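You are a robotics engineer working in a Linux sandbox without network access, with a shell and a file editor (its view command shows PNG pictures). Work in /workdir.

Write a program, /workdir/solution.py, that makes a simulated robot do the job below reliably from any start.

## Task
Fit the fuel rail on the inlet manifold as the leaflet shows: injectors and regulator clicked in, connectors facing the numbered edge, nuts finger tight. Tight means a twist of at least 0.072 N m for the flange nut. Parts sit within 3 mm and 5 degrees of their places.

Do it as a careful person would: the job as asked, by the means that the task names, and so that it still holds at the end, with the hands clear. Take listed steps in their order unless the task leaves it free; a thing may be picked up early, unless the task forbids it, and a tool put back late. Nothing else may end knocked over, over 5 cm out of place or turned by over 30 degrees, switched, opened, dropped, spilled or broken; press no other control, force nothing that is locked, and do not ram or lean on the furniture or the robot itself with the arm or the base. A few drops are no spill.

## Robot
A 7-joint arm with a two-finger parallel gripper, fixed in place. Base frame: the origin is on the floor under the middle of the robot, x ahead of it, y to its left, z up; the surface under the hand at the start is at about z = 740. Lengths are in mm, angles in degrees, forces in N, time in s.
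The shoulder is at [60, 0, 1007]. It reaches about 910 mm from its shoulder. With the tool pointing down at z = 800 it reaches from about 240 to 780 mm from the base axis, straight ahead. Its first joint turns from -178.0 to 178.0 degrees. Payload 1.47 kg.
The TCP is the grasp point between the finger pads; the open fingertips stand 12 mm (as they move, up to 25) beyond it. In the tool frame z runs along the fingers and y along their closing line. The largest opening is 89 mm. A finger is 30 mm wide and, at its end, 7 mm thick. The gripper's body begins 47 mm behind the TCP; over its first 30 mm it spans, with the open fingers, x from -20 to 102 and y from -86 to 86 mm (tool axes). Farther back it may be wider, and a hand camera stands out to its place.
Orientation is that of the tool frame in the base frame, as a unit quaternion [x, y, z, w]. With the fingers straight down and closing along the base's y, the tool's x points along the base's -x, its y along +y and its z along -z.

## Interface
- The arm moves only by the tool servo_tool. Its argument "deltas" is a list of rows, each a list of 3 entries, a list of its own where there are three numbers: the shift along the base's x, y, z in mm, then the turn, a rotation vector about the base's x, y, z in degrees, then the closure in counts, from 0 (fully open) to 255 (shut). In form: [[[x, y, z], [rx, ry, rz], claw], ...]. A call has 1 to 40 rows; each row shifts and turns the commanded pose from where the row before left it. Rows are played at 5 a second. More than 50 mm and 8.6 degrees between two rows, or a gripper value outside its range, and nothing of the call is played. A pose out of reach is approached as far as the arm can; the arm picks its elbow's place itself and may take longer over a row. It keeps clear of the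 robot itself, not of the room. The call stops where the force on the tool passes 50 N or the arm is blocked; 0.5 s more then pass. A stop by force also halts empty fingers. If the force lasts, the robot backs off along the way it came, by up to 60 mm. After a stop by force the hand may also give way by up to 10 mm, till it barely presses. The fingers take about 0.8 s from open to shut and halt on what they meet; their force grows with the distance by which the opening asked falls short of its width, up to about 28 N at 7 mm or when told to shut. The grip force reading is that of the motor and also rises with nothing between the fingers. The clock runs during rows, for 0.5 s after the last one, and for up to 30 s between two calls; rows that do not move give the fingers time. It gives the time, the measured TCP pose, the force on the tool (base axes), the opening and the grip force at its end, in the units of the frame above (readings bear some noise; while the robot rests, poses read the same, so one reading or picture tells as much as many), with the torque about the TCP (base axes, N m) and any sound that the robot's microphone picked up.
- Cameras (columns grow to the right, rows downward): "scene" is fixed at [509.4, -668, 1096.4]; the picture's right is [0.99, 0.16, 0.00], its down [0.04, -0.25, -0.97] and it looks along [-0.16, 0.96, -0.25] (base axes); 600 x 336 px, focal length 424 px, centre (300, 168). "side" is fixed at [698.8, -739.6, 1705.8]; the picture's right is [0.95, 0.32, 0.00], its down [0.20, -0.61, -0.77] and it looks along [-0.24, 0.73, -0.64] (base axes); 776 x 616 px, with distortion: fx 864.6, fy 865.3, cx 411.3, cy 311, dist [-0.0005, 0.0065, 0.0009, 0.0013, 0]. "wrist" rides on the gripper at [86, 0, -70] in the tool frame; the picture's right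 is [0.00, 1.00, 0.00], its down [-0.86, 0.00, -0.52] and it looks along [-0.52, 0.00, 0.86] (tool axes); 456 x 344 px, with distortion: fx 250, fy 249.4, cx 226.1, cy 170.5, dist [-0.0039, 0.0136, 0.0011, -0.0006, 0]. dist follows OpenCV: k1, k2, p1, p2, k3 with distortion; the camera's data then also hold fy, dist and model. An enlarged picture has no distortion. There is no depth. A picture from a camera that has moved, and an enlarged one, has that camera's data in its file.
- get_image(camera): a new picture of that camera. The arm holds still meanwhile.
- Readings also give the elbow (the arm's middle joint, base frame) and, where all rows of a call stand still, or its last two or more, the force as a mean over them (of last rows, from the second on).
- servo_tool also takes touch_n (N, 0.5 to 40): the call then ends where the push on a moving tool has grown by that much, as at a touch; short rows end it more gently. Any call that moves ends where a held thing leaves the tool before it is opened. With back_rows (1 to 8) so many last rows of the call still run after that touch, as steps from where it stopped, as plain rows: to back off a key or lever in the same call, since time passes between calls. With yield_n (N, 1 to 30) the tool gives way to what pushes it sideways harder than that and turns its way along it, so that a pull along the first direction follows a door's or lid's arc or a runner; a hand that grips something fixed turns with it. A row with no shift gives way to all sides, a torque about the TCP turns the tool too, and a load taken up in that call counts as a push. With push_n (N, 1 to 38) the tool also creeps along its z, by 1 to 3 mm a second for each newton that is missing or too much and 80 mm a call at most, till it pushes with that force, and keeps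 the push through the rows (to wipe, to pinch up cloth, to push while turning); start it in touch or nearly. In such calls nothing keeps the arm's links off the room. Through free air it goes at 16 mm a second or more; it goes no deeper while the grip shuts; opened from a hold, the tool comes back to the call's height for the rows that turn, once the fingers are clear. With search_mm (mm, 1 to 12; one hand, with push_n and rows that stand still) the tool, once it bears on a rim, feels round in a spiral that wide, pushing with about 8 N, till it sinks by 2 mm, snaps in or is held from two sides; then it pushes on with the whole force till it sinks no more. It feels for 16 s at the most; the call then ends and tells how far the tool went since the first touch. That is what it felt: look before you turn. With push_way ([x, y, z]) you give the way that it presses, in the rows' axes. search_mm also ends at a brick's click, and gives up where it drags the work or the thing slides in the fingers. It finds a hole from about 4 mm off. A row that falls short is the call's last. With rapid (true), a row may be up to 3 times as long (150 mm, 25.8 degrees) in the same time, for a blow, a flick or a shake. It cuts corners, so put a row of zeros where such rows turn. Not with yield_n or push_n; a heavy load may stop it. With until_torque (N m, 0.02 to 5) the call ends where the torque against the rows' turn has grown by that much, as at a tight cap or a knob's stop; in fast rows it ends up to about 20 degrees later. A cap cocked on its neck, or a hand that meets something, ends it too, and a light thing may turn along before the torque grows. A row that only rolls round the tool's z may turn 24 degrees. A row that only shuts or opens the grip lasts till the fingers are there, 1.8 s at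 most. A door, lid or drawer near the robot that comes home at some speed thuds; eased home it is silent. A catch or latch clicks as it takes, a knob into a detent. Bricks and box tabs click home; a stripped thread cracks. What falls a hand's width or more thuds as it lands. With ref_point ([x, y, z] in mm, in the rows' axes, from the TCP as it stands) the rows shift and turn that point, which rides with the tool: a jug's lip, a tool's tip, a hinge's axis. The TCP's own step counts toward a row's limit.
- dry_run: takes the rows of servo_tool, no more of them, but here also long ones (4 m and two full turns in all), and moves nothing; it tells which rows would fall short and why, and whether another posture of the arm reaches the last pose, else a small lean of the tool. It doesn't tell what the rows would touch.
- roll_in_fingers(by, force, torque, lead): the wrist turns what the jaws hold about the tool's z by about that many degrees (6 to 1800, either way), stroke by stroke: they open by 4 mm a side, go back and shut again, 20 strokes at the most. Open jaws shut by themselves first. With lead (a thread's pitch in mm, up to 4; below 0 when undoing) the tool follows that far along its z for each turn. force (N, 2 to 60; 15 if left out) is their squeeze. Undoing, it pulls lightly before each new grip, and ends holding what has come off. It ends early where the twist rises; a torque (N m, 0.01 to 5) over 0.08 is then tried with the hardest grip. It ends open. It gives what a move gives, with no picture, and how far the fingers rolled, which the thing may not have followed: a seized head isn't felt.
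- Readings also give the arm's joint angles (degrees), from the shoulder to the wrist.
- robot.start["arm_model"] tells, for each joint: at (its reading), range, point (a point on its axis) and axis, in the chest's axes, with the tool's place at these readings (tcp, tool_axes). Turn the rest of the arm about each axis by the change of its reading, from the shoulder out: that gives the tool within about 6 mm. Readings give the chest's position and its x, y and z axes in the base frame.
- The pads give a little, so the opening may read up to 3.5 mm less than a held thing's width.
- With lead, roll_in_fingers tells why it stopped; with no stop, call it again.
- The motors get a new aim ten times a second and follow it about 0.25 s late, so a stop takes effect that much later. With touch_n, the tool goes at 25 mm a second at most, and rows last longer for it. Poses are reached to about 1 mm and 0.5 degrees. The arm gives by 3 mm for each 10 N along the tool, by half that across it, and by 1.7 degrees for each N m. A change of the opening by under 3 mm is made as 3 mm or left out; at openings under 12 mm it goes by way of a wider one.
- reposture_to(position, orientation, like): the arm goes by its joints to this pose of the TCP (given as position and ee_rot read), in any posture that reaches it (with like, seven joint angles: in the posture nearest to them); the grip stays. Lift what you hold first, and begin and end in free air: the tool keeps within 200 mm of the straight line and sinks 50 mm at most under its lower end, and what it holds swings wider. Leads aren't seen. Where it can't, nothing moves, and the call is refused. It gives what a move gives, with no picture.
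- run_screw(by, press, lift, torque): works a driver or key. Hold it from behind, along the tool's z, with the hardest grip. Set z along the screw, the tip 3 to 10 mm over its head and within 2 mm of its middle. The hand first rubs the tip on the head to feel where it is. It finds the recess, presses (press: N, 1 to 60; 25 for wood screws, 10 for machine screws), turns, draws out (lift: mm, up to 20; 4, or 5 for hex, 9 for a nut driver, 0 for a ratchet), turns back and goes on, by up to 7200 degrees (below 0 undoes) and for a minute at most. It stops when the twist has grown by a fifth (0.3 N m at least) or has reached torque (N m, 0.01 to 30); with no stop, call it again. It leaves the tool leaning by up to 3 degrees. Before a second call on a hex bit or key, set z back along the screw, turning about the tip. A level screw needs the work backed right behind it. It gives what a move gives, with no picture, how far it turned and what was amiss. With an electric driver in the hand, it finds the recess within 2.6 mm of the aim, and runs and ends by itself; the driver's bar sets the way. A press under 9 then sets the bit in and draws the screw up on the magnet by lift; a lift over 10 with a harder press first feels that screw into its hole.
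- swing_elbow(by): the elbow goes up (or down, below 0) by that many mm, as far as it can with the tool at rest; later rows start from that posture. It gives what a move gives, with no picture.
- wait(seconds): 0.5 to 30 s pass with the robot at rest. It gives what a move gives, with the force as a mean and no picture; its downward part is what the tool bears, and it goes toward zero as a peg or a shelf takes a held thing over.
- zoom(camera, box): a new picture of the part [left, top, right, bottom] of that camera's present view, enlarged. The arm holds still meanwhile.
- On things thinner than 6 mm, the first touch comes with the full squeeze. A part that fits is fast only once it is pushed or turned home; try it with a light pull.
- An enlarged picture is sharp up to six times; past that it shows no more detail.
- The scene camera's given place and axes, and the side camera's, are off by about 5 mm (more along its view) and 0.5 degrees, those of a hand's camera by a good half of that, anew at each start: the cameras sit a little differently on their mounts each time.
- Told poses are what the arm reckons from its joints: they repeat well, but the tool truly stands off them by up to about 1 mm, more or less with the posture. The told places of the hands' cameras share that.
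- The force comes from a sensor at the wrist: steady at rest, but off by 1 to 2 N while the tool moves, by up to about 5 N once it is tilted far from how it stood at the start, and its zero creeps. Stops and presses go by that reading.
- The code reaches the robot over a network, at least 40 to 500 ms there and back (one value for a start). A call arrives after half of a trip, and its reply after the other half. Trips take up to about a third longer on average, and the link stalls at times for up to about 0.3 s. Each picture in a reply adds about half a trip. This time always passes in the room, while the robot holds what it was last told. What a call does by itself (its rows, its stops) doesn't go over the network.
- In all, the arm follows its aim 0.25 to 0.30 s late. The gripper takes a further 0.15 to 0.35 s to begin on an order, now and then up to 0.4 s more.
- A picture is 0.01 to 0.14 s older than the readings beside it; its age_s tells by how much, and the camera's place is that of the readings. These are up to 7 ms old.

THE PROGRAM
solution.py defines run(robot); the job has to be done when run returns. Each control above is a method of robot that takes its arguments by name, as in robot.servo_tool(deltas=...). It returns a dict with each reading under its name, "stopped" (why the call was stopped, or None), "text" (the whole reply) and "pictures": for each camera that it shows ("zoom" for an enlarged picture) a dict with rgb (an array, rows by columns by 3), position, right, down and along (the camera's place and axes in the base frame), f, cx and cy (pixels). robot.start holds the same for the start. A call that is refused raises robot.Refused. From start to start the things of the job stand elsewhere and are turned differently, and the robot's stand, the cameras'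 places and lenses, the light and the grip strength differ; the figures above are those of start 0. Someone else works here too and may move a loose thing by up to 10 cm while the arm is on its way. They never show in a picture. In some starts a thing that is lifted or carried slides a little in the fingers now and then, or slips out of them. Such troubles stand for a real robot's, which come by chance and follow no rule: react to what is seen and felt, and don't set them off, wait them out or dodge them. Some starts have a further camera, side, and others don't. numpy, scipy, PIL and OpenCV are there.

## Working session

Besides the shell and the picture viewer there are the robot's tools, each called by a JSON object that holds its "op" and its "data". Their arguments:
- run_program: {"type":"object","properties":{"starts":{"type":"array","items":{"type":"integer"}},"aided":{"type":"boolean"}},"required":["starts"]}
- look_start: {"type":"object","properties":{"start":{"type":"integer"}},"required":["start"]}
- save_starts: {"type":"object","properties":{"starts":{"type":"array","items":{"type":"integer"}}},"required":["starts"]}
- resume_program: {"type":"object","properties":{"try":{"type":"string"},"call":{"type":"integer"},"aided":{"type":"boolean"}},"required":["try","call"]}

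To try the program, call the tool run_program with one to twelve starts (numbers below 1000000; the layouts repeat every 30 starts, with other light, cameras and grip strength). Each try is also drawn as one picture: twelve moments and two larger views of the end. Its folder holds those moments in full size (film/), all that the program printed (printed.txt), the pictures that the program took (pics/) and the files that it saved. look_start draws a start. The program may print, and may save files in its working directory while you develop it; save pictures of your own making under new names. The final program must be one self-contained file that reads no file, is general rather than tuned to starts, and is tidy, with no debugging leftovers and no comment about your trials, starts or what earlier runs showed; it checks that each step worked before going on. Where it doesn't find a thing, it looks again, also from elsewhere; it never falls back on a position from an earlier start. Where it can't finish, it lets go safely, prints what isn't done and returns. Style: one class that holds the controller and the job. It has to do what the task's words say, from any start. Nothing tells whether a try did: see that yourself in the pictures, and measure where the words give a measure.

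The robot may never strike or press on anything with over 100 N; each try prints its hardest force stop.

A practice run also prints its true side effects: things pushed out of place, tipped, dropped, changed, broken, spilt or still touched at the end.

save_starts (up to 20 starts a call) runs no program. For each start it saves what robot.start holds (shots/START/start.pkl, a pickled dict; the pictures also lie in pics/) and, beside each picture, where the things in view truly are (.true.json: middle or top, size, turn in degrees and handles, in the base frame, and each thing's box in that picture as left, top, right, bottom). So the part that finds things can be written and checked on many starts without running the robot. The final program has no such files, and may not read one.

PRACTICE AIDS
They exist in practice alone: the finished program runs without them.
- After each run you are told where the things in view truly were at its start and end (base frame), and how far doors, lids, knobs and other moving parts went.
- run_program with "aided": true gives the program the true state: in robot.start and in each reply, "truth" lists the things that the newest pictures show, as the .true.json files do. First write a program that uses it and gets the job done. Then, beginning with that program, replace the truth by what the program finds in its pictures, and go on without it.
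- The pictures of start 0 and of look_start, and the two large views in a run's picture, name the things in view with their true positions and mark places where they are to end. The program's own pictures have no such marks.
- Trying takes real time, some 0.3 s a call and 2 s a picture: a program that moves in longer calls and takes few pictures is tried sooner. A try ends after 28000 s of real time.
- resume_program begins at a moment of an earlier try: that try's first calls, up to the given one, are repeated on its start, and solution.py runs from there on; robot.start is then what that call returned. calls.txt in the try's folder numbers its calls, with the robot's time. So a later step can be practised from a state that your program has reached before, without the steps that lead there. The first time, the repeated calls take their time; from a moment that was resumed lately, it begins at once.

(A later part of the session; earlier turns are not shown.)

```bash
cd /workdir && sed -n 1,620p job.py
```

```text
"""Fits the fuel rail on the inlet manifold: injectors, spacers, rail, nuts, regulator.

Lengths are in mm and angles in degrees. A pose is a 4 x 4 matrix in the base frame.
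Everything is found and measured with the wrist camera.
"""
import re
from itertools import product
from types import SimpleNamespace as Record

import cv2
import numpy as np
from numpy.linalg import inv, norm
from scipy.optimize import least_squares
from scipy.sparse.csgraph import dijkstra
from scipy.spatial.transform import Rotation


# ---------------------------------------------------------------- geometry

def shift(x=0.0, y=0.0, z=0.0):
    x, y, z = np.broadcast_arrays(x, y, z)
    pose = np.tile(np.eye(4), x.shape + (1, 1))
    pose[..., :3, 3] = np.stack([x, y, z], -1)
    return pose


def turn(x=0.0, y=0.0, z=0.0):
    """The rotation with this rotation vector."""
    vector = np.stack(np.broadcast_arrays(x, y, z), -1)
    pose = np.tile(np.eye(4), vector.shape[:-1] + (1, 1))
    matrices = Rotation.from_rotvec(vector.reshape(-1, 3), degrees=True).as_matrix()
    pose[..., :3, :3] = matrices.reshape(vector.shape + (3,))
    return pose


def frame(x, y, z, origin=(0, 0, 0)):
    pose = np.eye(4)
    pose[:3] = np.column_stack([x, y, z, origin])
    return pose


def apply(pose, points):
    points = np.asarray(points, float)
    if points.ndim == 1:
        return pose[..., :3, :3] @ points + pose[..., :3, 3]
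    return points @ np.swapaxes(pose[..., :3, :3], -1, -2) + pose[..., None, :3, 3]


def spin(start, goal):
    """The rotation vector that leads from one pose's orientation to another's."""
    relative = goal[..., :3, :3] @ np.swapaxes(start[..., :3, :3], -1, -2)
    return Rotation.from_matrix(relative).as_rotvec(degrees=True)


def unit(vector):
    return vector / (norm(vector, axis=-1, keepdims=True) + 1e-12)


def heading(vector):
    return np.degrees(np.arctan2(vector[..., 1], vector[..., 0]))


def wrap(angle):
    return (angle + 180) % 360 - 180


def ramp(value, low, high):
    return np.clip((value - low) / (high - low), 0, 1)


def downward(yaw, lean=0.0):
    """The tool pointing down with its camera toward yaw, its tip leaning the same way."""
    return turn(z=yaw) @ turn(y=-np.asarray(lean, float)) @ turn(x=180)


# ---------------------------------------------------------------- shapes

def box(colour, x, y, z, pose=np.eye(4)):
    limits = np.array([x, y, z], float)
    return Record(colour=colour, round=False, half=np.ptp(limits, axis=1) / 2,
                  pose=pose @ shift(*limits.mean(1)), corners=apply(pose, list(product(x, y, z))))


def rod(colour, z, radius, pose=np.eye(4), top=None, sides=32):
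    """A cylinder along z, or a cone if its top has another radius."""
    radii = (radius, radius if top is None else top)
    angles = np.linspace(0, 2 * np.pi, sides, endpoint=False)
    corners = [(r * np.cos(a), r * np.sin(a), h) for r, h in zip(radii, z) for a in angles]
    return Record(colour=colour, round=True, half=np.array([max(radii), (z[1] - z[0]) / 2]),
                  pose=pose @ shift(z=np.mean(z)), corners=apply(pose, corners))


def distance(solid, pose, columns):
    """How far points, given as columns, lie outside a solid of a thing that has this pose."""
    back = inv(pose @ solid.pose)
    local = back[:3, :3] @ columns + back[:3, 3:]
    if solid.round:
        local = np.array([norm(local[:2], axis=0), local[2]])
    excess = abs(local) - solid.half[:, None]
    return norm(np.maximum(excess, 0), axis=0) + np.minimum(excess.max(0), 0)


TABLE = 740.0
UP = np.array([0.0, 0.0, 1.0])

# The manifold's frame lies on the table under the middle of the row of bosses: x runs from
# boss 1 to boss 4 and -y points at the numbered edge. A fitted part has the same axes.
BOSSES = [np.array([x, 0, 45]) for x in (-144.75, -48.25, 48.25, 144.75)]
STUDS = [np.array([x, 32.2, 133.5]) for x in (-96.5, 96.5)]
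POST_TOP, SPACER_TOP, TAB_TOP = 94.0, 114.0, 119.0
PILOT, PITCH = 7.2, 1.25  # how far a nut slides on before its thread takes, and the thread's pitch
TWIST = 0.12  # N m: finger tight, with a margin
TABS = [np.array([x, 32.2, 32]) for x in (-96.5, 96.5)]
SOCKET = np.array([169.3, 0, 44])
RAIL_SEAT = (0, 0, SPACER_TOP - 26)

SHAPES = {
    'injector': [
        rod('grey', (0, 3), 4.9, top=6.25), rod('grey', (3, 12.6), 6.25), rod('grey', (12.6, 27.3), 10.5),
        rod('green', (27.3, 44.4), 10.5), rod('green', (44.4, 50.1), 10.5, top=5.8),
        rod('green', (50.1, 61.4), 5.8), rod('black', (61.4, 63.5), 7), rod('green', (63.5, 67), 5.7),
        box('green', (-7.45, 7.45), (-5.75, 5.75), (8, 26.1), shift(z=32.1) @ turn(x=62.4))],
    'regulator': [
        rod('gold', (0, 11), 6.1), rod('gold', (11, 16), 6.5, top=18.8), rod('gold', (16, 26), 18.8),
        rod('gold', (26, 30.5), 21), rod('gold', (30.5, 43), 18.7), rod('gold', (43, 45), 18.7, top=16),
        rod('gold', (45, 48.5), 16, top=3), rod('gold', (48.5, 61.5), 2.5)],
    'spacer': [rod('grey', (0, 20), 9.5)],
    'nut': [rod('grey', (0, 2), 8.2), rod('grey', (2, 10), 6.9)],
    'rail': [
        box('red', (-189, 185), (-11, 11), (12, 32)),
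        rod('red', (32, 44), 11, shift(SOCKET[0])),
        rod('inlet', (189, 216), 5, shift(z=22) @ turn(y=-90)),
        *[rod('red', (0, 12), 10.5, shift(x)) for x, _, _ in BOSSES],
        *[box('red', (x - 11, x + 11), (11, y), (26, 32)) for x, y, _ in TABS],
        *[rod('red', (26, 32), 11, shift(x, y)) for x, y, _ in TABS]],
    'injector block': [box('wood', (-62, 62), (-58, 58), (0, 22))],
    'regulator block': [box('wood', (-40, 40), (-40, 40), (0, 22))],
    'leaflet': [
        box('paper', (-210, 210), (0, 3), (0, 306), turn(x=-30)),
        box('foot', (-210, 210), (3, 193), (0, 2))],
    'manifold': [
        box('blue', (-222, 222), (-33, 101), (0, 8)), box('cast', (-193, 193), (-19, 72), (8, 20)),
        box('cast', (-183, 183), (118, 127), (30, 101)),
        *[rod('cast', (8, 12), 5, shift(x, y)) for x in (-213, 213) for y in (-23, 91)],
        *[rod('cast', (20, z), 13.3, shift(x)) for x, _, z in BOSSES],
        *[rod('cast', (20, 72), 19, shift(x, 40)) for x, _, _ in BOSSES],
        *[rod('cast', (32, 137), 20, shift(x, 0, 65) @ turn(x=-90)) for x, _, _ in BOSSES],
        *[rod('cast', (20, POST_TOP), 8, shift(x, y)) for x, y, _ in STUDS],
        *[rod('cast', (POST_TOP, z), 4, shift(x, y)) for x, y, z in STUDS]]}
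CORNERS = {kind: np.vstack([s.corners for s in solids]) for kind, solids in SHAPES.items()}
BOUNDS = {kind: box(None, *zip(points.min(0), points.max(0))) for kind, points in CORNERS.items()}
MIDDLE = {kind: (points.min(0) + points.max(0)) / 2 for kind, points in CORNERS.items()}
MIDDLE['injector'][1] = MIDDLE['rail'][1] = 0
RADIUS = {kind: norm(points - MIDDLE[kind], axis=1).max() for kind, points in CORNERS.items()}

# How each kind is searched for: how many there are, its colours, the height at which these
# lie, the turns to try and the ways in which it can rest.
UPRIGHT = [np.eye(4)]
LOOKS = {
    'manifold': Record(count=1, tries=3, colours=['blue'], height=8, yaws=range(0, 360, 3), rests=UPRIGHT),
    'injector block': Record(count=1, tries=4, colours=['wood'], height=22, yaws=range(0, 180, 6), rests=UPRIGHT),
    'regulator block': Record(count=1, tries=4, colours=['wood'], height=22, yaws=range(0, 90, 6), rests=UPRIGHT),
    'rail': Record(count=1, tries=3, colours=['red'], height=28, yaws=range(0, 360, 3),
                   rests=[turn(), turn(x=-38), turn(x=90), turn(y=-1.9) @ turn(x=180)]),
    'regulator': Record(count=1, tries=3, colours=['gold'], height=21, yaws=range(0, 360, 12),
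                        rests=[turn(y=tilt) for tilt in (90, 51, 133, 0, 180)]),
    'injector': Record(count=4, tries=8, colours=['green', 'grey'], height=11, yaws=range(0, 360, 10),
                       rests=[turn(y=90) @ turn(z=-roll) for roll in (0, 55, 90, 125, 180)] + [turn(x=62)])}

# On an end, nuts and spacers are told apart by the height and the radius of their bore's mouth.
TINY = {'spacer': (20, 5.5), 'nut': (10, 4.4)}

# On their side, they are known by their edges: the height of the axis, the score that counts as
# a find, and prisms (from, to, radius, facets that face up, weight).
ON_SIDE = {'spacer': (9.5, 0.5, [(0, 20, 9.5, 12, 1)]),
           'nut': (6.6, 0.4, [(0, 1.3, 8.2, 12, 0.25), (1.3, 10, 7.6, 3, 1)])}

# Where the fingers can pinch each kind: a point and the closing directions in its own frame,
# its width there, and what it costs to choose that pinch.
AROUND = turn(z=np.arange(0, 360, 15))[:, :3, 0]
NEAR_X, NEAR_Y = (turn(z=np.add.outer((0, 180), (0, -5, 5, -10, 10)).ravel())[:, :3, axis] for axis in (0, 1))
X, Y, Z = np.eye(3)
ANY_YAW = turn(z=np.arange(0, 360, 30))
PINCHES = {
    'injector': [((0, -8.2, 39), NEAR_Y, 37.4, 0), ((0, 0, 31), NEAR_X, 21, 0),
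                 ((0, 0, 20), AROUND, 21, 6), ((0, 0, 33.5), [Z, -Z], 67, 8), ((0, 0, 56), AROUND, 12, 14)],
    'regulator': [((0, 0, 28.3), AROUND, 42, 0), ((0, 0, 30.75), [Z, -Z], 61.5, 14)],
    'spacer': [((0, 0, 13), AROUND, 19, 0)],
    'nut': [((0, 0, 7), AROUND, 13.8, 0), ((0, 0, 8.2), AROUND, 13.8, 6), ((0, 0, 1), AROUND, 16.4, 10)],
    'rail': [((x, 0, 22), [Y, -Y], 22, abs(x) / 6) for x in (0, -20, 20, -45, 45)]
            + [((0, 0, 13), [Y, -Y], 22, 4), ((0, 10, 22), [Z, -Z], 20, 0)]
            + [((x, 25, 29), [X, -X], 22, 30) for x, _, _ in TABS]}

# The holes of the injector block, and the radius of every hole that a part plugs into.
HOLES = [(4 + x, y, 22) for x in (-30, 30) for y in (-29, 29)]
BORE = 7.5

# The parts that plug in, and how deep they go.
DEPTHS = {'injector': 12.6, 'regulator': 10.5}


def thing(kind, pose, fixed=False):
    return Record(kind=kind, pose=pose, fixed=fixed, score=1.0, doubt=0.0, moves=0, askew=False)


def middle(item):
    return apply(item.pose, MIDDLE[item.kind])


def resting(kind, attitude):
    """The pose of a thing that rests on z = 0 in this attitude, its middle over the origin."""
    pose = attitude @ shift(*-MIDDLE[kind])
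    return shift(z=-apply(pose, CORNERS[kind])[:, 2].min()) @ pose


# ---------------------------------------------------------------- the hand

FULL_GAP = 88.8
SWIVEL = 99  # the first joint's limit, which keeps the arm off the pole on its stand
STEEPEST = 75  # the tool's greatest lean near the table
STILL = [(np.zeros(3), np.zeros(3))]
CAMERA = frame([0, 1, 0], [-0.8562, 0, -0.5166], [-0.5166, 0, 0.8562], [86, 0, -70])


def jiggle():
    """Rows that circle and twist a little, and end where they began."""
    steps = np.arange(37)
    size = ramp(np.minimum(steps, steps[::-1]), 0, 6)
    shifts = 1.3 * size[:, None] * turn(z=40 * steps)[:, :3, 0]
    twists = 0.6 * np.outer(size * np.sin(steps * np.pi / 6), UP)
    return list(zip(np.diff(shifts, axis=0), np.diff(twists, axis=0)))


def fingertip(gap):
    """How far the fingertips stand beyond the TCP."""
    return np.sqrt(55 ** 2 - (gap / 2 - 8.9) ** 2) - 30.04


def hand_balls(gap):
    """Balls (x, y, z, radius) in the tool's frame that cover the hand."""
    tip, inner = fingertip(gap), gap / 2
    finger = [(x, inner + 3.5, tip - 3.5 - back, 4) for x in np.linspace(-11.5, 11.5, 5)
              for back in np.linspace(0, 33, 7)]
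    finger += [(x, inner + 9, tip - 12.5 - back, 5) for x in (-3.5, 3.5) for back in range(0, 29, 7)]
    finger += [(x, inner + 11.5, tip - 46, 8) for x in (-8, 0, 8)]
    knuckle = (inner + 20, tip - 58)
    elbow = (np.interp(gap, (19, 47, 89), (52, 64, 78)), -np.interp(gap, (19, 47, 89), (50, 58, 74)))
    finger += [(0, y, z, 12) for y, z in np.linspace(knuckle, elbow, 4)]
    finger += [(0, y, z, 15) for y, z in np.linspace(elbow, (45, -100), 4)[1:]]
    body = [(x, y, -59, 14) for x in (-12, 12) for y in np.linspace(-38, 38, 5)]
    body += [(0, y, -92, 33) for y in (-22, 22)] + [(0, y, -135, 46) for y in (-10, 10)]
    body += [(0, 0, -180, 50), (0, 0, -225, 52)] + [(-45, y, z, 15) for y in (-7, 7) for z in (-91, -103, -116)]
    body += [(91, 0, -83, 24), (70, 0, -95, 15), (50, 0, -106, 15)]
    return np.vstack([finger, np.array(finger) * [1, -1, 1, 1], body])


def headroom(tool, gap):
    """How far the hand stays above the table."""
    balls = hand_balls(gap)
    return (apply(tool, balls[:, :3])[:, 2] - balls[:, 3]).min() - TABLE


def part_balls(kind):
    """Balls (x, y, z, radius) in a part's frame that cover it."""
    balls = []
    for solid in SHAPES[kind]:
        half = solid.half[[0, 0, 1]] if solid.round else solid.half
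        longest = half.argmax()
        radius = np.sort(half)[1]
        for along in np.linspace(-1, 1, int(half[longest] / radius) * 2 - 1) * (half[longest] - radius):
            balls.append([*apply(solid.pose, np.eye(3)[longest] * along), radius + 2])
    return np.array(balls)


# ---------------------------------------------------------------- pictures

def project(view, points):
    local = (np.asarray(points, float) - view.pose[:3, 3]) @ view.pose[:3, :3]
    return local[..., :2] / np.maximum(local[..., 2:], 5) * view.f + view.centre


def sample(image, view, points):
    """The image's values where a list or a grid of points appears in the view."""
    pixels = project(view, points).astype(np.float32)
    values = cv2.remap(image, np.atleast_2d(pixels[..., 0]), np.atleast_2d(pixels[..., 1]), cv2.INTER_LINEAR)
    return values.reshape(pixels.shape[:-1])


def paint(image, pixels, value):
    hull = cv2.convexHull(np.round(np.clip(pixels, -3e4, 3e4) * 8).astype(np.int32))
    cv2.fillConvexPoly(image, hull, value, shift=3)


def table_colour(pictures):
    pixels = np.vstack([cv2.blur(rgb.astype(np.float32), (5, 5)).reshape(-1, 3) for rgb in pictures])
    red, green, blue = pixels.T
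    dull_green = (green > 1.1 * red) & (green < 1.5 * red) & (green > 1.1 * blue) & (green > 35)
    return np.median(pixels[dull_green], axis=0) if dull_green.any() else np.median(pixels, axis=0)


def classify(rgb, table):
    """For each colour, a map from 0 to 1. The table's colour sets the white balance."""
    balanced = cv2.GaussianBlur(rgb.astype(np.float32), (0, 0), 0.7) * np.float32([64, 80, 70] / table)
    logs = np.log(balanced + 3)
    a, b = logs[..., 0] - logs[..., 1], logs[..., 2] - logs[..., 1]
    grey = ramp(np.hypot(a, b), 0.19, 0.09)
    return {'green': np.maximum(ramp(a, -0.35, -0.65), ramp(a, -0.25, -0.35) * ramp(balanced[..., 1] - balanced[..., 0], 28, 44)),
            'red': ramp(a, 0.3, 0.55),
            'gold': ramp(b, -0.4, -0.62) * ramp(a, -0.2, -0.05),
            'wood': ramp(a - b, 0.1, 0.26) * ramp(a, -0.02, 0.08) * ramp(a, 0.45, 0.35) * ramp(b, -0.5, -0.4),
            'blue': ramp(b - a, 0.08, 0.24) * ramp(b, 0, 0.06),
            'table': ramp(np.hypot(a + 0.2, b + 0.12), 0.16, 0.1) * ramp(balanced[..., 1], 25, 35),
            'grey': grey, 'paper': ramp(a, -0.14, -0.06) * ramp(balanced.mean(2), 62, 82),
            'light': balanced.mean(2),
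            'green tint': -a, 'grey tint': a, 'red tint': a, 'gold tint': a - 2 * b}


def mosaic(views, masks, colours, grid):
< truncated lines 319-360 >
... project(view, corners)
        paint(labels, pixels, colours.index(solid.colour) + 1 if solid.colour in colours else 0)
        if solid.colour in colours:
            starts = corners[cv2.convexHull(np.float32(pixels), returnPoints=False)[:, 0]]
            sides = np.roll(starts, -1, 0) - starts
            normals = unit(np.cross(sides, starts - eye))
            normals *= np.sign(((starts - corners.mean(0)) * normals).sum(1))[:, None]
            marks = np.concatenate([[0], np.cumsum(norm(sides, axis=1))])
            along = np.arange(0, marks[-1], np.clip(RADIUS[item.kind] / 40, 0.7, 3))
            index = np.searchsorted(marks, along, 'right') - 1
            points = starts[index] + unit(sides[index]) * (along - marks[index])[:, None]
            edges[solid.colour].append(np.hstack([points, normals[index]]))
    for label, colour in enumerate(colours, 1):
        points, normals = np.hsplit(np.vstack(edges[colour]), 2)
        margin = normals * max(0.8, 1.5 * norm(middle(item) - eye) / view.f)
        own = np.float32(labels == label)
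        keep = (sample(own, view, points - margin) > 0.5) & (sample(own, view, points + margin) < 0.5)
        keep &= np.minimum(sample(view.open, view, points + margin), sample(view.open, view, points - margin)) > 0.9
        if keep.any():
            yield colour, points[keep], normals[keep]


def colour_edges(profiles):
    """Where along each profile a colour map ends, and how clearly."""
    sums = np.cumsum(profiles - 0.5, axis=1) - 0.002 * abs(np.arange(41) - 20)
    peak = sums.max(1)
    return sums.argmax(1) + 0.5, ramp(peak, 0, 4) * ramp(peak - sums[:, -1], 0, 4)


def tint_edges(profiles):
    """Where along each profile a tint falls most steeply, and how clearly."""
    fall = -np.gradient(cv2.GaussianBlur(profiles, (9, 3), 1.5), axis=1) * np.hanning(61)[10:-10]
    crest = np.maximum(fall - 0.6 * fall.max(1, keepdims=True), 0) + 1e-9
    return crest @ np.arange(41) / crest.sum(1), ramp(fall.max(1), 0.004, 0.02)


def fit(item, views, slack, reach=6.0, axes=np.eye(4), colours=None, sharp=False):
    """Moves a thing's pose until its outline lies on the colour edges, and scores the result.

    slack: how far it may be off along and about the three axes. sharp: for close views.
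    """
    colours = colours or LOOKS[item.kind].colours
    basis = np.kron(np.eye(2), axes[:3, :3])
    stiffness = np.diag(1 / np.square(slack))
    moved = np.zeros(6)
    item.score = 0.0
    for span in np.geomspace(reach, max(1.5, reach / 5), 9):
        centre = middle(item)
        rows, errors, weights, scores = [], [], [], []
        for view in views:
            pixel = norm(centre - view.pose[:3, 3]) / view.f
            steps = np.linspace(-1, 1, 41) * max(span, 2.5 * pixel)
            for colour, points, normals in outline(view, item, colours):
                profiles = sample(view.maps[colour + ' tint' * sharp], view, points[:, None] + normals[:, None] * steps[:, None])
                edges, quality = tint_edges(profiles) if sharp else colour_edges(profiles)
                share = 1.0 if colour == colours[0] else 0.3
                rows.append(np.hstack([normals, np.radians(np.cross(points - centre, normals))]) @ basis)
                errors.append(np.interp(edges, np.arange(41), steps))
                inliers = quality / (1 + (errors[-1] / (0.4 * steps[-1])) ** 2)
                weights.append(share * inliers / (0.5 + pixel) ** 2)
                if share == 1:
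                    scores.append(inliers if sharp else profiles[:, :18].mean(1) - profiles[:, 23:].mean(1))
        if not scores:
            break
        rows, errors, weights = np.vstack(rows), np.concatenate(errors), np.concatenate(weights)
        step = np.linalg.solve(rows.T * weights @ rows + stiffness, rows.T @ (weights * errors) - stiffness @ moved)
        moved += step
        step = basis @ step
        item.pose = shift(*(centre + step[:3])) @ turn(*step[3:]) @ shift(*-centre) @ item.pose
        item.score = float(np.concatenate(scores).mean())
    return item


def settle(item, views):
    """Fits a lying part closely, and lets it rest on the table where it nearly does."""
    fit(item, views, (5, 5, 3, 10, 10, 20), 2.5, sharp=True)
    axis, centre = item.pose[:3, 2], middle(item)
    if abs(axis[2]) < 0.08:
        level = turn(*np.degrees(axis[2]) * np.cross(UP, axis))
        item.pose = shift(*centre) @ level @ shift(*-centre) @ item.pose
        fit(item, views, (5, 5, 3, 10, 0.01, 20), 2.0, turn(z=heading(axis)), sharp=True)
    hover = apply(item.pose, CORNERS[item.kind])[:, 2].min() - TABLE
    if abs(hover) < 4:
        item.pose = shift(z=-hover) @ item.pose


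def evidence(item, views):
    """How many more pixels of a thing's main colour than of others lie where its pose puts that colour."""
    total = 0.0
    colour = LOOKS[item.kind].colours[0]
    for view in views:
        mask = np.zeros_like(view.open)
        for solid in sorted(SHAPES[item.kind], key=lambda s: -norm((item.pose @ s.pose - view.pose)[:3, 3])):
            paint(mask, project(view, apply(item.pose, solid.corners)), float(solid.colour == colour))
        total += (mask * view.open * (view.maps[colour] - 0.35)).sum()
    return total


def spots(maps, step):
    """Maps of how much each point looks like a nut or a spacer on the table, and how bright it is."""
    def around(image, radius):
        offsets = np.int32(np.round(radius / step * turn(z=np.arange(16) * 22.5)[:, :2, 0]))
        return np.array([np.roll(image, offset, (0, 1)) for offset in offsets])

    light, tint = (cv2.GaussianBlur(image, (0, 0), 1 / step) for image in (np.log(maps['light'] + 5), maps['grey tint']))
    scores = []
    for radius in (3, 6):
        brighter = around(light, radius) - around(light, 14)
        contrast = np.minimum(abs(brighter), 0.4) + 3 * np.clip(around(tint, radius) - around(tint, 14), 0, 0.25)
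        scores.append(np.sort(contrast, axis=0)[4] * ramp(around(maps['grey'], radius).mean(0), 0.2, 0.7))
    bare = around(maps['table'] + maps['wood'] + maps['blue'] + 0.3 * maps['grey'], 15).mean(0)
    return np.mean(scores, axis=0) * ramp(bare, 0.15, 0.55), brighter.mean(0)


def ring(view, centre, radius, reach, sign=1):
    """The centre of a level circle near a point, or None. sign: 1 if it is darker inside, else -1."""
    step = 0.15
    grid = level_grid(centre, radius + reach + 1.5, step)
    light = view.maps['light']
    image = cv2.GaussianBlur(np.log(sample(light, view, grid) + 10), (0, 0), 1.2)
    slopes = np.gradient(image)[::-1]
    strength = np.hypot(*slopes)
    offsets = level_grid(np.zeros(3), radius + 1, step)
    band = np.exp(-0.5 * ((norm(offsets, axis=2) - radius) / 0.3) ** 2)
    kernels = np.float32(unit(offsets) * band[..., None] / band.sum())
    votes = sign * sum(cv2.matchTemplate(np.float32(slopes[i] / (strength + np.percentile(strength, 90) + 1e-6)),
                                         kernels[..., i].copy(), cv2.TM_CCORR) for i in (0, 1))
    row, column = np.array(np.unravel_index(votes.argmax(), votes.shape)) + len(offsets) // 2
    centre = grid[row, column]
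    spokes = turn(z=np.arange(0, 360, 4))[:, :3, 0]
    design = np.column_stack([spokes[:, :2], np.ones(len(spokes))])
    steps = np.linspace(-0.9, 0.9, 45)
    for _ in range(2):
        profile = sample(light, view, centre + spokes[:, None] * (radius + steps)[:, None])
        rise = np.maximum(sign * np.gradient(profile, axis=1), 0)
        rise = np.maximum(rise - rise.max(1, keepdims=True) / 2, 0) + 1e-9
        edges = rise @ steps / rise.sum(1)
        weights = np.ones(len(edges))
        for _ in range(8):
            answer = np.linalg.lstsq(design * weights[:, None], edges * weights, rcond=None)[0]
            errors = edges - design @ answer
            weights = 1 / np.sqrt(1 + (errors / 0.08) ** 2)
        centre, radius = centre + [answer[0], answer[1], 0], radius + answer[2]
    whole = sample(view.seen, view, centre + spokes * radius).mean() > 0.7
    return centre if whole and votes.max() > 0.2 and np.median(abs(errors)) < 0.15 else None


def on_side(kind, views, point, floor):
    """The nut or spacer on its side that best explains the edges near a point. From a score of 1 it is a find."""
    height, enough, prisms = ON_SIDE[kind]
    marks, weights = [], []
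    for start, end, radius, facets, weight in prisms:
        first, last = (apply(turn(z=np.linspace(90, 270, facets + 1)), (radius, 0, z)) for z in (start, end))
        lengthwise = list(zip(first, last))[::1 if facets == 3 else facets]
        for a, b in [*zip(first, first[1:]), *zip(last, last[1:]), *lengthwise]:
            marks += [(mark, mark + (b - a) / 99) for mark in np.linspace(a, b, round(2 * norm(b - a)), endpoint=False)]
            weights += [weight] * (len(marks) - len(weights))
    marks, weights = np.array(marks), np.array(weights)[:, None] / sum(weights)
    step, size = 0.4, 40
    centre = np.array([point[0], point[1], floor + height])
    grid = level_grid(centre, 36, step)
    poses = shift(*centre) @ turn(z=np.arange(0, 360, 6)) @ turn(y=90) @ shift(*-MIDDLE[kind])
    scores = np.zeros((len(poses), *np.subtract(grid.shape[:2], 2 * size)))
    for view in views:
        down, right = np.gradient(cv2.GaussianBlur(np.log(sample(view.maps['light'], view, grid) + 10), (0, 0), 0.8), step)
        slopes = (right + 1j * down) ** 2 / (right ** 2 + down ** 2 + 0.08 ** 2)
        slopes = cv2.GaussianBlur(np.float32(np.dstack([slopes.real, slopes.imag])), (0, 0), 0.8)
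        eye = view.pose[:3, 3]
        for pose, score in zip(poses, scores):
            rays = apply(pose, marks) - eye
            points, ahead = np.swapaxes(eye - centre + rays * (centre[2] - eye[2]) / rays[..., 2:], 0, 1)
            columns, rows = np.clip(np.int32(np.round(points[:, :2].T / step)) + size, 0, 2 * size)
            template = np.zeros((2 * size + 1, 2 * size + 1, 2), np.float32)
            np.add.at(template, (rows, columns), -weights * turn(z=2 * heading(ahead - points))[:, :2, 0])
            score += cv2.matchTemplate(slopes, template, cv2.TM_CCORR) / len(views)
    best, row, column = np.unravel_index(scores.argmax(), scores.shape)
    item = thing(kind, shift(*grid[row + size, column + size] - centre) @ poses[best])
    item.score = scores.max() / enough
    return item


class FuelRailJob:
    """The controller and the job. A step that goes wrong raises RuntimeError and is tried again."""

    def __init__(self, robot):
        self.robot = robot
        self.troubles = (RuntimeError, ValueError, cv2.error, robot.Refused)
        self.arm = {key: np.array(value, float) for key, value in robot.start['arm_model'].items()}
        self.chest = np.array(robot.start['chest position'])
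        self.shoulder = self.chest + self.arm['point'][0]
        self.lens = robot.start['pictures']['wrist']
        self.mount = np.eye(4)
        self.table = self.bench = self.manifold = self.held = self.slipped_at = None
        self.things, self.mirages, self.misses = [], [], []
        self.claw = self.tries = 0
        self.clicked = False
        self.note(robot.start)

    # ------------------------------------------------------------ the arm and its room

    def note(self, reply):
        self.reply = reply
        self.tool = shift(*reply['position'])
        self.tool[:3, :3] = Rotation.from_quat(reply['ee_rot']).as_matrix()
        self.gap = reply['finger_gap']
        for sound in re.findall('snap|click|pop', str(reply.get('heard'))):
            self.clicked = sound != 'pop'
        if self.held and self.held.firm and (abs(self.gap - self.held.width) > 2.5 or 'left the tool' in str(reply['stopped'])):
            self.held.firm, self.slipped_at = False, self.tool[:3, 3]
            raise RuntimeError(f'the {self.held.kind} slipped')
        return reply['stopped']

    def bearing(self, point):
        return heading(point - self.shoulder)

    def polar(self, bearing, radius, height):
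        """The shift to a point given around the arm's first joint."""
        angle = np.radians(bearing)
        return shift(self.shoulder[0] + radius * np.cos(angle), self.shoulder[1] + radius * np.sin(angle), height)

    def forward(self, joints):
        """Tool poses, joint points and joint axes for rows of joint angles."""
        link = np.tile(shift(*self.chest), (len(joints), 1, 1))
        points, axes = [], []
        for angles, point, axis in zip((joints - self.arm['at']).T, self.arm['point'], unit(self.arm['axis'])):
            points.append(apply(link, point))
            axes.append(link[:, :3, :3] @ axis)
            link = link @ shift(*point) @ turn(*np.outer(axis, angles)) @ shift(*-point)
        return link @ frame(*self.arm['tool_axes'], self.arm['tcp']), np.stack(points, 1), np.stack(axes, 1)

    def solve(self, poses):
        """Joint angles with the elbow up, and how strained they are (infinite out of reach)."""
        joints = np.tile([0.0, 20, 0, 105, 0, 60, 0], (len(poses), 1))
        joints[:, 0] = self.bearing(poses[:, :3, 3])
        yaws = heading(np.stack([poses[:, 0, 0] - poses[:, 1, 1], poses[:, 1, 0] + poses[:, 0, 1]], -1))
        joints[:, 6] = wrap(joints[:, 0] - yaws)
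        for step in range(24):
            tools, points, axes = self.forward(joints)
            error = np.hstack([(poses - tools)[:, :3, 3] / 300, np.radians(spin(tools, poses))])
            columns = np.concatenate([np.cross(axes, tools[:, None, :3, 3] - points) / 300, axes], 2)
            jacobian = np.swapaxes(columns, 1, 2)
            change = np.zeros_like(joints)
            change[:, 2] = -0.4 * np.radians(joints[:, 2]) * (step < 17)
            wanted = error[..., None] - jacobian @ change[..., None]
            change += (columns @ np.linalg.solve(jacobian @ columns + 1e-3 * np.eye(6), wanted))[..., 0]
            joints += np.degrees(change / np.maximum(1, abs(change).max(1, keepdims=True) / 0.35))
        joints[:, 6] = wrap(joints[:, 6])
        swivel, roll, twist = abs(joints[:, [0, 4, 6]].T)
        elbow, wrist = joints[:, 3], joints[:, 5]
        strain = 6 * (ramp(elbow, 135, 178) + ramp(elbow, 35, 15) + ramp(wrist, 45, 15) + ramp(roll, 60, 120))
        strain += 4 * ramp(twist, 130, 165) + 8 * ramp(twist, 160, 170) + twist / 90 + 6 * ramp(swivel, 85, SWIVEL)
        fine = (norm(error, axis=1) < 0.004) & (15 < elbow) & (elbow < 173) & (15 < wrist) & (wrist < 150)
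        return joints, np.where(fine & (swivel < SWIVEL) & (roll < 120) & (twist < 174), strain, np.inf)

    def room(self, points, radii, things):
        """How far each ball stays from the things, up to 30 mm."""
        columns, radii = points.reshape(-1, 3).T.copy(), np.broadcast_to(radii, points.shape[:-1]).ravel()
        room = np.full(len(radii), 30.0)
        for item in things:
            near = np.flatnonzero(distance(BOUNDS[item.kind], item.pose, columns) < radii + 30)
            if len(near):
```

```bash
cd /workdir && sed -n 620,1000p job.py
```

```text
            if len(near):
                close = columns[:, near]
                least = np.min([distance(solid, item.pose, close) for solid in SHAPES[item.kind]], axis=0)
                room[near] = np.minimum(room[near], least - radii[near])
        return room.reshape(points.shape[:-1])

    def others(self, item):
        return [other for other in self.things if other is not item]

    def clearance(self, poses, gap, things, laden=False):
        """The room left around the hand, and if laden around what it holds, at each pose."""
        balls = hand_balls(gap)
        if laden and self.held:
            load = part_balls(self.held.kind)
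            balls = np.vstack([balls, np.column_stack([apply(self.held.grip, load[:, :3]), load[:, 3]])])
        points = apply(poses, balls[:, :3])
        above = points[..., 2] - balls[:, 3] - TABLE + np.where(balls[:, 3] < 6, 8, 0)
        return np.minimum(self.room(points, balls[:, 3], things), above).min(1)

    def arm_clearance(self, joints):
        _, points, _ = self.forward(joints)
        centres = np.swapaxes(np.linspace(points[:, 3], points[:, 4], 6), 0, 1)
        return np.minimum(self.room(centres, 65, self.things), centres[..., 2] - 65 - TABLE).min(1)

    def way_out(self, tools, gap, things, aslant=False):
        """For each pose, the shift to where the hand stands free, and the least room on that way.

        The way leads straight up or, if aslant and there is more room so, back along the fingers.
        """
        shifts, rooms = np.zeros((len(tools), 3)), np.zeros(len(tools))
        for ways in (np.tile(UP, (len(tools), 1)), -tools[:, :3, 2])[:1 + aslant]:
            between_pads = abs((ways * tools[:, :3, 1]).sum(1)) < 0.2
            going = np.flatnonzero((rooms < 8) & (between_pads | (not aslant)))
            lengths, least = np.zeros((2, len(tools)))
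            least[going] = 30
            for length in (8, 18, 30, 42, 60, 80, 105):
                poses = shift(*length * ways[going].T) @ tools[going]
                if length > 40:
                    within = np.isfinite(self.solve(poses)[1])
                    going, poses = going[within], poses[within]
                room = self.clearance(poses, gap, things)
                lengths[going], least[going] = length, np.minimum(least[going], room)
                going = going[(room > rooms[going]) & ((length < 40) | (room < 14))]
                if not len(going):
                    break
            better = (least > rooms) & (lengths > 40)
            shifts[better], rooms[better] = (ways * lengths[:, None])[better], least[better]
        return shifts, rooms

    def rate(self, poses, gap, things, costs=0.0, most=40, enter=None):
        """What each pose costs for tight room and strain. The cheapest are judged, the rest cost infinity.

        enter: the hand must also be free to come to it, 'straight' from above or 'aslant'.
        """
        costs, rated = costs + np.zeros(len(poses)), np.full(len(poses), np.inf)
        wanted = np.flatnonzero(np.isfinite(costs))
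        room = self.clearance(poses[wanted], gap, things)
        costs[wanted] += np.where(room > 0.5, 12 * ramp(room, 6, 0.5) + 2 * ramp(room, 20, 6), np.inf)
        order = np.argsort(costs)[:np.isfinite(costs).sum()]
        for first in range(0, len(order), 100):
            batch = order[first:first + 100]
            joints, strain = self.solve(poses[batch])
            rated[batch] = np.where(self.arm_clearance(joints) > 10, costs[batch] + strain, np.inf)
            batch = batch[np.isfinite(rated[batch])]
            if enter and len(batch):
                room = self.way_out(poses[batch], gap, things, enter == 'aslant')[1]
                rated[batch] += np.where(room > 1, 3 * ramp(room, 10, 5) + 12 * ramp(room, 5, 1), np.inf)
            if np.isfinite(rated).sum() >= most:
                break
        return rated

    # ------------------------------------------------------------ moving

    def play(self, rows, **options):
        """Plays rows of (shift, turn) as far as the arm reaches, and tells why they stopped, if they did."""
        for first in range(0, len(rows), 40):
            deltas = [[np.float64(move).tolist(), np.float64(twist).tolist(), self.claw]
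                      for move, twist in rows[first:first + 40]]
            stopped = self.note(self.robot.servo_tool(deltas=deltas, **options))
            if stopped or any('out of reach' in key for key in self.reply):
                return stopped
        return None

    def follow(self, path, step=40.0, **options):
        rows, here = [], self.tool
        for goal in path:
            move, twist = (goal - here)[:3, 3], spin(here, goal)
            count = int(max(norm(move) / step, norm(twist) / 8)) + 1
            rows += [(move / count, twist / count)] * count
            here = goal
        return self.play(rows + STILL, **options)

    def set_gap(self, gap):
        self.claw = int(np.clip(round(255 * (1 - gap / FULL_GAP)), 0, 255))
        self.play(STILL)

    def spread(self, gap):
        """Sets the empty hand's opening, and first goes up if the fingers would meet something."""
        sweep = np.linspace(self.gap, gap, int(abs(gap - self.gap) / 12) + 2)[1:]
        if abs(gap - self.gap) > 2 and min(self.clearance(self.tool[None], g, self.things)[0] for g in sweep) < 5:
            self.travel(self.lookout(self.bearing(self.tool[:3, 3])))
        self.set_gap(gap)

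    def lower(self, depth, force, step=1.0):
        """Goes down until a touch of this force, and tells whether there was one."""
        count = int(np.ceil(abs(depth) / step))
        return self.play([(-UP * depth / count, 0 * UP)] * count + STILL, touch_n=force) is not None

    def move_by(self, offset):
        goal = shift(*offset) @ self.tool
        stopped = self.follow([goal], step=15)
        if stopped and 'blocked' in stopped:
            self.reposture(goal)
        elif stopped:
            raise RuntimeError(f'stopped on the way out: {stopped}')

    def rise(self, height):
        self.move_by(height * UP)

    def route(self, goal, margin=22.0):
        """The shortest clear path to a pose, by way of raised and sidelong poses where they are needed."""
        stops = [self.tool, goal]
        for end in stops[:2]:
            bearing = self.bearing(end[:3, 3])
            yaw = bearing - np.clip(self.solve(end[None])[0][0, 6], -120, 120)
            stops += [shift(z=rise) @ end for rise in (25, 50, 90, 140, 200, 270)] + [end @ shift(z=-70)]
            stops += [shift(*end[:3, 3] + 90 * UP) @ downward(heading(end[:3, 0]))]
            stops += [shift(*side) @ end for side in apply(turn(z=bearing + np.arange(90, 271, 45)), (100, 0, 10))]
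            stops += [self.polar(bearing, 420, z) @ downward(yaw) for z in (920, 1000, 1090)]
        stops = np.array(stops)
        joints, strain = self.solve(stops)
        strain[:2] = 0
        lengths = norm(stops[:, None, :3, 3] - stops[:, :3, 3], axis=2) + 20 + strain + strain[:, None]
        if self.held:
            loads = apply(inv(self.manifold.pose), apply(stops @ self.held.grip, MIDDLE[self.held.kind]))
            x, y, _ = np.linspace(loads[:, None], loads[None], 20).T
            lengths *= 1 + 3 * ((abs(x) < 235) & (-45 < y) & (y < 140)).mean(2)
        end_room = self.clearance(stops[:2], self.gap, self.things, True) - 2
        legs = {}

        def leg(a, b):
            straight = norm(stops[a, :2, 3] - stops[b, :2, 3]) < 1 and norm(spin(stops[a], stops[b])) < 1
            count = int(max(abs(joints[a] - joints[b]).max() / 3, norm((stops[a] - stops[b])[:3, 3]) / 15)) + 2
            angles = np.linspace(joints[a], joints[b], count)
            path = self.forward(angles)[0]
            path[:, 2, 3] = np.linspace(stops[a, 2, 3], stops[b, 2, 3], count)
            path[-1] = stops[b]
            needed = np.full(count, margin)
            for end, room in zip(stops, end_room):
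                away = norm((path - end)[:, :2, 3], axis=1) + abs(spin(path, end)).max(1)
                needed = np.minimum(needed, room + away / 6)
            if (self.clearance(path, self.gap, self.things, True) < needed).any() or self.arm_clearance(angles).min() < 5:
                lengths[a, b] = np.inf
            return path[-1:] if straight else path[::-2][::-1]

        while True:
            before = dijkstra(lengths, indices=0, return_predecessors=True)[1]
            if before[1] < 0 and margin > 10:
                return self.route(goal, 10.0)
            if before[1] < 0:
                raise RuntimeError('no clear way for the hand')
            steps = [(before[1], 1)]
            while steps[0][0]:
                steps.insert(0, (before[steps[0][0]], steps[0][0]))
            legs.update({step: leg(*step) for step in steps if step not in legs})
            if all(np.isfinite(lengths[step]) for step in steps):
                return [pose for step in steps for pose in legs[step]]

    def travel(self, goal, mend=True):
        """Goes to a pose by a clear path, and mends the posture if the elbow has drifted to the side."""
        stopped = self.follow(self.route(goal), step=18 if self.held else 48)
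        if stopped:
            raise RuntimeError(f'stopped on the way: {stopped}')
        swivel, shoulder, drift = self.reply['joint angles'][:3]
        if abs(drift) > (20 if abs(swivel) < 88 else 6) and not self.held:
            if goal[2, 3] > 1000:
                self.reposture(goal)
            elif abs(drift) > 45 and mend:
                self.travel(self.lookout(self.bearing(goal[:3, 3])))
                self.travel(goal, mend=False)
            elif abs(shoulder) > 12:
                self.note(self.robot.swing_elbow(by=150))
        if norm((goal - self.tool)[:3, 3]) > 5 or norm(spin(self.tool, goal)) > 3:
            raise RuntimeError('the arm fell short')

    def reposture(self, goal):
        """Moves by the joints to a pose, into the plain posture with the elbow up."""
        self.note(self.robot.reposture_to(position=goal[:3, 3].tolist(),
                                          orientation=Rotation.from_matrix(goal[:3, :3]).as_quat().tolist(),
                                          like=self.solve(goal[None])[0][0].tolist()))

    def lookout(self, bearing):
        """A pose high over the table from which the camera looks outward."""
        bearing = np.clip(bearing, 6 - SWIVEL, SWIVEL - 6)
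        return self.polar(bearing, 460, 1085) @ downward(bearing, 28)

    # ------------------------------------------------------------ seeing

    def picture(self, point=None, half=None):
        """A view from the wrist camera, enlarged to half mm around a point if one is given."""
        size = np.array(self.lens['rgb'].shape[1::-1], float)
        centre, extent = size / 2, size / 2
        if point is not None:
            local = apply(inv(self.tool @ CAMERA), point)
            extent = extent * np.clip(self.lens['f'] * half / local[2] / extent[1], 1 / 6, 1)
            centre = local[:2] / local[2] * self.lens['f'] + [self.lens['cx'], self.lens['cy']]
            centre = np.clip(centre, extent, size - extent)
        shot = self.robot.zoom(camera='wrist', box=[*map(float, centre - extent), *map(float, centre + extent)])
        return self.develop(shot['pictures']['zoom'], self.tool, self.gap)

    def develop(self, picture, tool, gap):
        """A view: the picture's colour maps, its camera and where the hand doesn't cover it."""
        told = frame(picture['right'], picture['down'], picture['along'], picture['position'])
        view = Record(rgb=picture['rgb'], told=told, pose=told @ self.mount, f=picture['f'],
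                      centre=np.array([picture['cx'], picture['cy']]),
                      seen=np.ones(picture['rgb'].shape[:2], np.float32))
        balls = hand_balls(gap)
        centres = apply(tool, balls[:, :3])
        depths = apply(inv(view.pose), centres)[:, 2]
        for pixel, depth, radius in zip(project(view, centres), depths, balls[:, 3]):
            if depth > 40 and radius < 20:
                cv2.circle(view.seen, np.int32(pixel).tolist(), int((radius + 5) * view.f / depth), 0, -1)
        view.open = view.seen
        if self.table is not None:
            view.maps = classify(view.rgb, self.table)
        return view

    def all_of(self, kind, fixed=False):
        return [item for item in self.things if item.kind == kind and item.fixed == fixed]

    def uncovered(self, view, kind):
        """Where in the view a thing of this kind could show, and nothing known could be taken for it."""
        mask = view.seen.copy()
        for item in self.things:
            alike = 'block' in item.kind if 'block' in kind else kind in TINY and item.kind in ('injector', 'regulator', 'rail', 'leaflet')
            for solid in SHAPES[item.kind] if item.fixed or item.kind != kind else ():
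                corners = apply(item.pose, solid.corners)
                if alike or (item.fixed and (corners[:, 2].max() > TABLE + 30 or kind == 'leaflet')):
                    paint(mask, project(view, corners), 0)
        return cv2.erode(mask, np.ones((3, 3), np.uint8))

    def find_leaflet(self, views):
        """The leaflet stands behind the manifold, with paper inside its border and none outside."""
        edge = [(x, 0, 0) for x in range(-200, 201, 25)] + [(x, 0, z) for x in (-210, 210) for z in range(10, 150, 20)]
        inward = np.array([(0, 0, 1) if z == 0 else (-np.sign(x), 0, 0) for x, _, z in edge])
        inner = apply(turn(x=-30), edge + 7 * inward)
        outer = np.where(inward[:, 2:] > 0, np.array(edge) - [0, 9, 0], apply(turn(x=-30), edge - 9 * inward))
        x, y, yaw = np.array(list(product(range(-300, 301, 12), range(120, 381, 8), range(-45, 46, 3)))).T
        poses = self.manifold.pose @ shift(x, y) @ turn(z=yaw)
        scores = np.zeros(len(poses))
        for view in views:
            view.open = self.uncovered(view, 'leaflet')
            signed = (view.maps['paper'] - 0.5) * view.open
            for batch in np.array_split(np.arange(len(poses)), 8):
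                inside, outside = (sample(signed, view, apply(poses[batch], points)) for points in (inner, outer))
                scores[batch] += np.minimum(inside, -outside).sum(1) + (inside - outside).sum(1) / 2
        leaflet = thing('leaflet', poses[scores.argmax()], fixed=True)
        return fit(leaflet, views, (20, 20, 0.05, 0.01, 0.01, 10), reach=12, colours=['paper'])

    def in_sight(self, item, views):
        corners = apply(item.pose, CORNERS[item.kind])
        return np.max([sample(view.seen, view, corners) for view in views], axis=0).mean() > 0.9

    def search(self, kind, views, centre, half, floor=TABLE):
        """The things of a kind that the views show within a square, the likeliest first."""
        look = LOOKS[kind]
        step = float(np.clip(min(RADIUS[kind] / 10, half / 80), 1, 2.5))
        margin = int(2 * RADIUS[kind] / step) + 14
        grid = level_grid(np.array([centre[0], centre[1], floor + look.height]), half, step)
        for view in views:
            view.open = self.uncovered(view, kind)
        maps = mosaic(views, [view.open for view in views], look.colours, grid)
        maps = {colour: np.pad(values, margin) for colour, values in maps.items()}
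        main = maps[look.colours[0]]
        origin = grid[0, 0] - [margin * step, margin * step, look.height]
        poses = [turn(z=yaw) @ resting(kind, rest) for rest in look.rests for yaw in look.yaws]
        stencils = [stencil(kind, pose, step) for pose in poses]
        size = len(stencils[0][look.colours[0]]) // 2
        blur = min(RADIUS[kind] / 4, 20) / step
        seeds = cv2.GaussianBlur(main, (0, 0), blur) - cv2.blur(main, (int(10 * blur) | 1,) * 2)
        if self.bench is not None:
            on_bench = np.zeros_like(main)
            paint(on_bench, (self.bench - origin[:2]) / step, 1)
            seeds *= on_bench
        found = []
        for _ in range(look.tries):
            row, column = np.unravel_index(seeds.argmax(), seeds.shape)
            if seeds.max() < 0.15:
                break
            top, left = max(row - margin, 0), max(column - margin, 0)
            window = np.s_[top:row + margin + 1, left:column + margin + 1]
            guesses = []
            for group in np.split(np.arange(len(poses)), len(look.rests)):
                matches = [cv2.minMaxLoc(sum(cv2.matchTemplate(maps[colour][window], weights, cv2.TM_CCORR)
                                             for colour, weights in stencils[i].items())) for i in group]
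                best = np.argmax([match[1] for match in matches])
                _, score, _, (x, y) = matches[best]
                if score > 0.25:
                    item = thing(kind, shift(*origin + step * np.array([left + x + size, top + y + size, 0])) @ poses[group[best]])
                    item.match = score
                    guesses.append(fit(item, views, self.slack(kind, half), reach=np.clip(RADIUS[kind] / 8, 4, 20)))
            if guesses:
                item = max(guesses, key=lambda guess: evidence(guess, views))
                found.append(item)
                for solid, image in product(SHAPES[kind], (main, seeds)):
                    paint(image, (apply(item.pose, solid.corners) - origin)[:, :2] / step, 0)
            cv2.circle(seeds, (int(column), int(row)), int(3 * blur), 0, -1)
            if guesses and item.match > 0.6 and look.count == 1:
                break
        return sorted(found, key=lambda item: -item.match)

    @staticmethod
    def slack(kind, half):
        if kind in PINCHES and half < 300:
            return (10, 10, 3, 20, 20, 20)
        return (10, 10, 0.5, 3, 3, 20) if kind in DEPTHS else (20, 20, 0.05, 0.01, 0.01, 10)

    def outline_bench(self, views, centre):
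        """The outline of the table, as the hull of the large patches of its colour."""
        grid = level_grid(np.array([centre[0], centre[1], TABLE]), 900, 4)
        bare = mosaic(views, [view.seen for view in views], ['table'], grid)['table']
        patches = cv2.morphologyEx(np.uint8(bare > 0.5), cv2.MORPH_OPEN, np.ones((3, 3), np.uint8))
        _, labels, stats, _ = cv2.connectedComponentsWithStats(patches)
        large = np.uint8((stats[labels, cv2.CC_STAT_AREA] > 600) & (labels > 0))
        self.bench = cv2.convexHull(np.float32(grid[cv2.dilate(large, np.ones((13, 13), np.uint8)) > 0][:, :2]))[:, 0]

    def scan(self, views, centre):
        """Lists the loose things that the views show."""
        for kind in ('injector block', 'regulator block', 'rail', 'regulator', 'injector'):
            found = self.search(kind, views, centre, 750)
            for item in found:
                item.doubt = 1 if self.believable(item, views) else 40
                item.doubt += 25 * sum(norm(middle(item) - point) < 10 for point in self.mirages)
            self.things += sorted(found, key=lambda item: item.doubt)[:LOOKS[kind].count - len(self.all_of(kind, True))]
        step = 1.5
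        grid = level_grid(np.array([centre[0], centre[1], TABLE + 12]), 750, step)
        masks = [self.uncovered(view, 'nut') for view in views]
        scores, brightness = spots(mosaic(views, masks, ['grey', 'grey tint', 'light', 'table', 'wood', 'blue'], grid), step)
        on_bench = np.zeros_like(scores)
        paint(on_bench, (self.bench - grid[0, 0, :2]) / step, 1)
        scores *= on_bench
        if self.slipped_at is not None:
            scores *= 1 + 0.7 * ramp(norm((grid - self.slipped_at)[..., :2], axis=2), 160, 60) * ramp(scores, 0.6, 0.3)
        for point in self.mirages:
            scores[norm((grid - point)[..., :2], axis=2) < 10] *= 0.6
        for spare in range(-sum(2 - len(self.all_of(kind, fixed=True)) for kind in TINY), 2 + self.tries):
            peak = np.unravel_index(scores.argmax(), scores.shape)
            if scores[peak] > (0.15 if spare < 0 or self.tries > 2 else 0.3):
                item = thing('nut' if brightness[peak] > 0.25 else 'spacer', shift(*grid[peak][:2], TABLE))
                item.doubt = 1 + 60 * ramp(scores[peak], 0.65, 0.2)
                self.things.append(item)
            scores[norm(grid - grid[peak], axis=2) < 15] = 0

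    def believable(self, item, views):
        return item.match > 0.35 and item.score > 0.3 and self.in_sight(item, views)

    def look(self, point, half, attitude=None, sides=(0,), skip=None):
        """Enlarged views of a point from nearly above, if possible with the tool turned to this attitude.

        sides: for each view, the angle by which the camera stands to the side.
        """
        bearing = self.bearing(point)
        attitudes = [downward(bearing + yaw, lean) for yaw in range(-135, 136, 45) for lean in (0, 15, 30)]
        costs = [12 + norm(spin(self.tool, pose)) / 30 for pose in attitudes]
        if attitude is not None:
            attitudes.append(frame(*attitude[:3, :3].T))
            costs.append(0)
        choices = list(product(range(len(attitudes)), (10, 17, 25, 32), (135, 160, 200, 250, 320)))
        index, angle, span = (np.array(column) for column in zip(*choices))
        turned = np.array(attitudes)[index]
        spread = np.degrees(np.arctan(0.7 * half / span))
        costs = np.array(costs)[index] + span / 40 + 40 * ramp(31 - angle + spread, 32, 42)
        costs += 20 * ramp(angle + spread, 42, 52)
        stations = []
        for side in sides:
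            rays = unit(np.stack([-np.tan(np.radians(angle)), 0 * angle + np.tan(np.radians(side)), 1 + 0 * angle], 1))
            rays = (turned[:, :3, :3] @ rays[..., None])[..., 0]
            stations.append(shift(*(point - rays * span[:, None]).T) @ turned @ shift(*-CAMERA[:3, 3]))
            sightline = point - rays[:, None] * np.arange(30, 135, 15)[:, None]
            costs += 20 * ramp(self.room(sightline, 0, self.others(skip)).min(1), half / 3, 0)
            costs += (np.degrees(np.arccos(-rays[:, 2])) / 10) ** 2 / len(sides)
```

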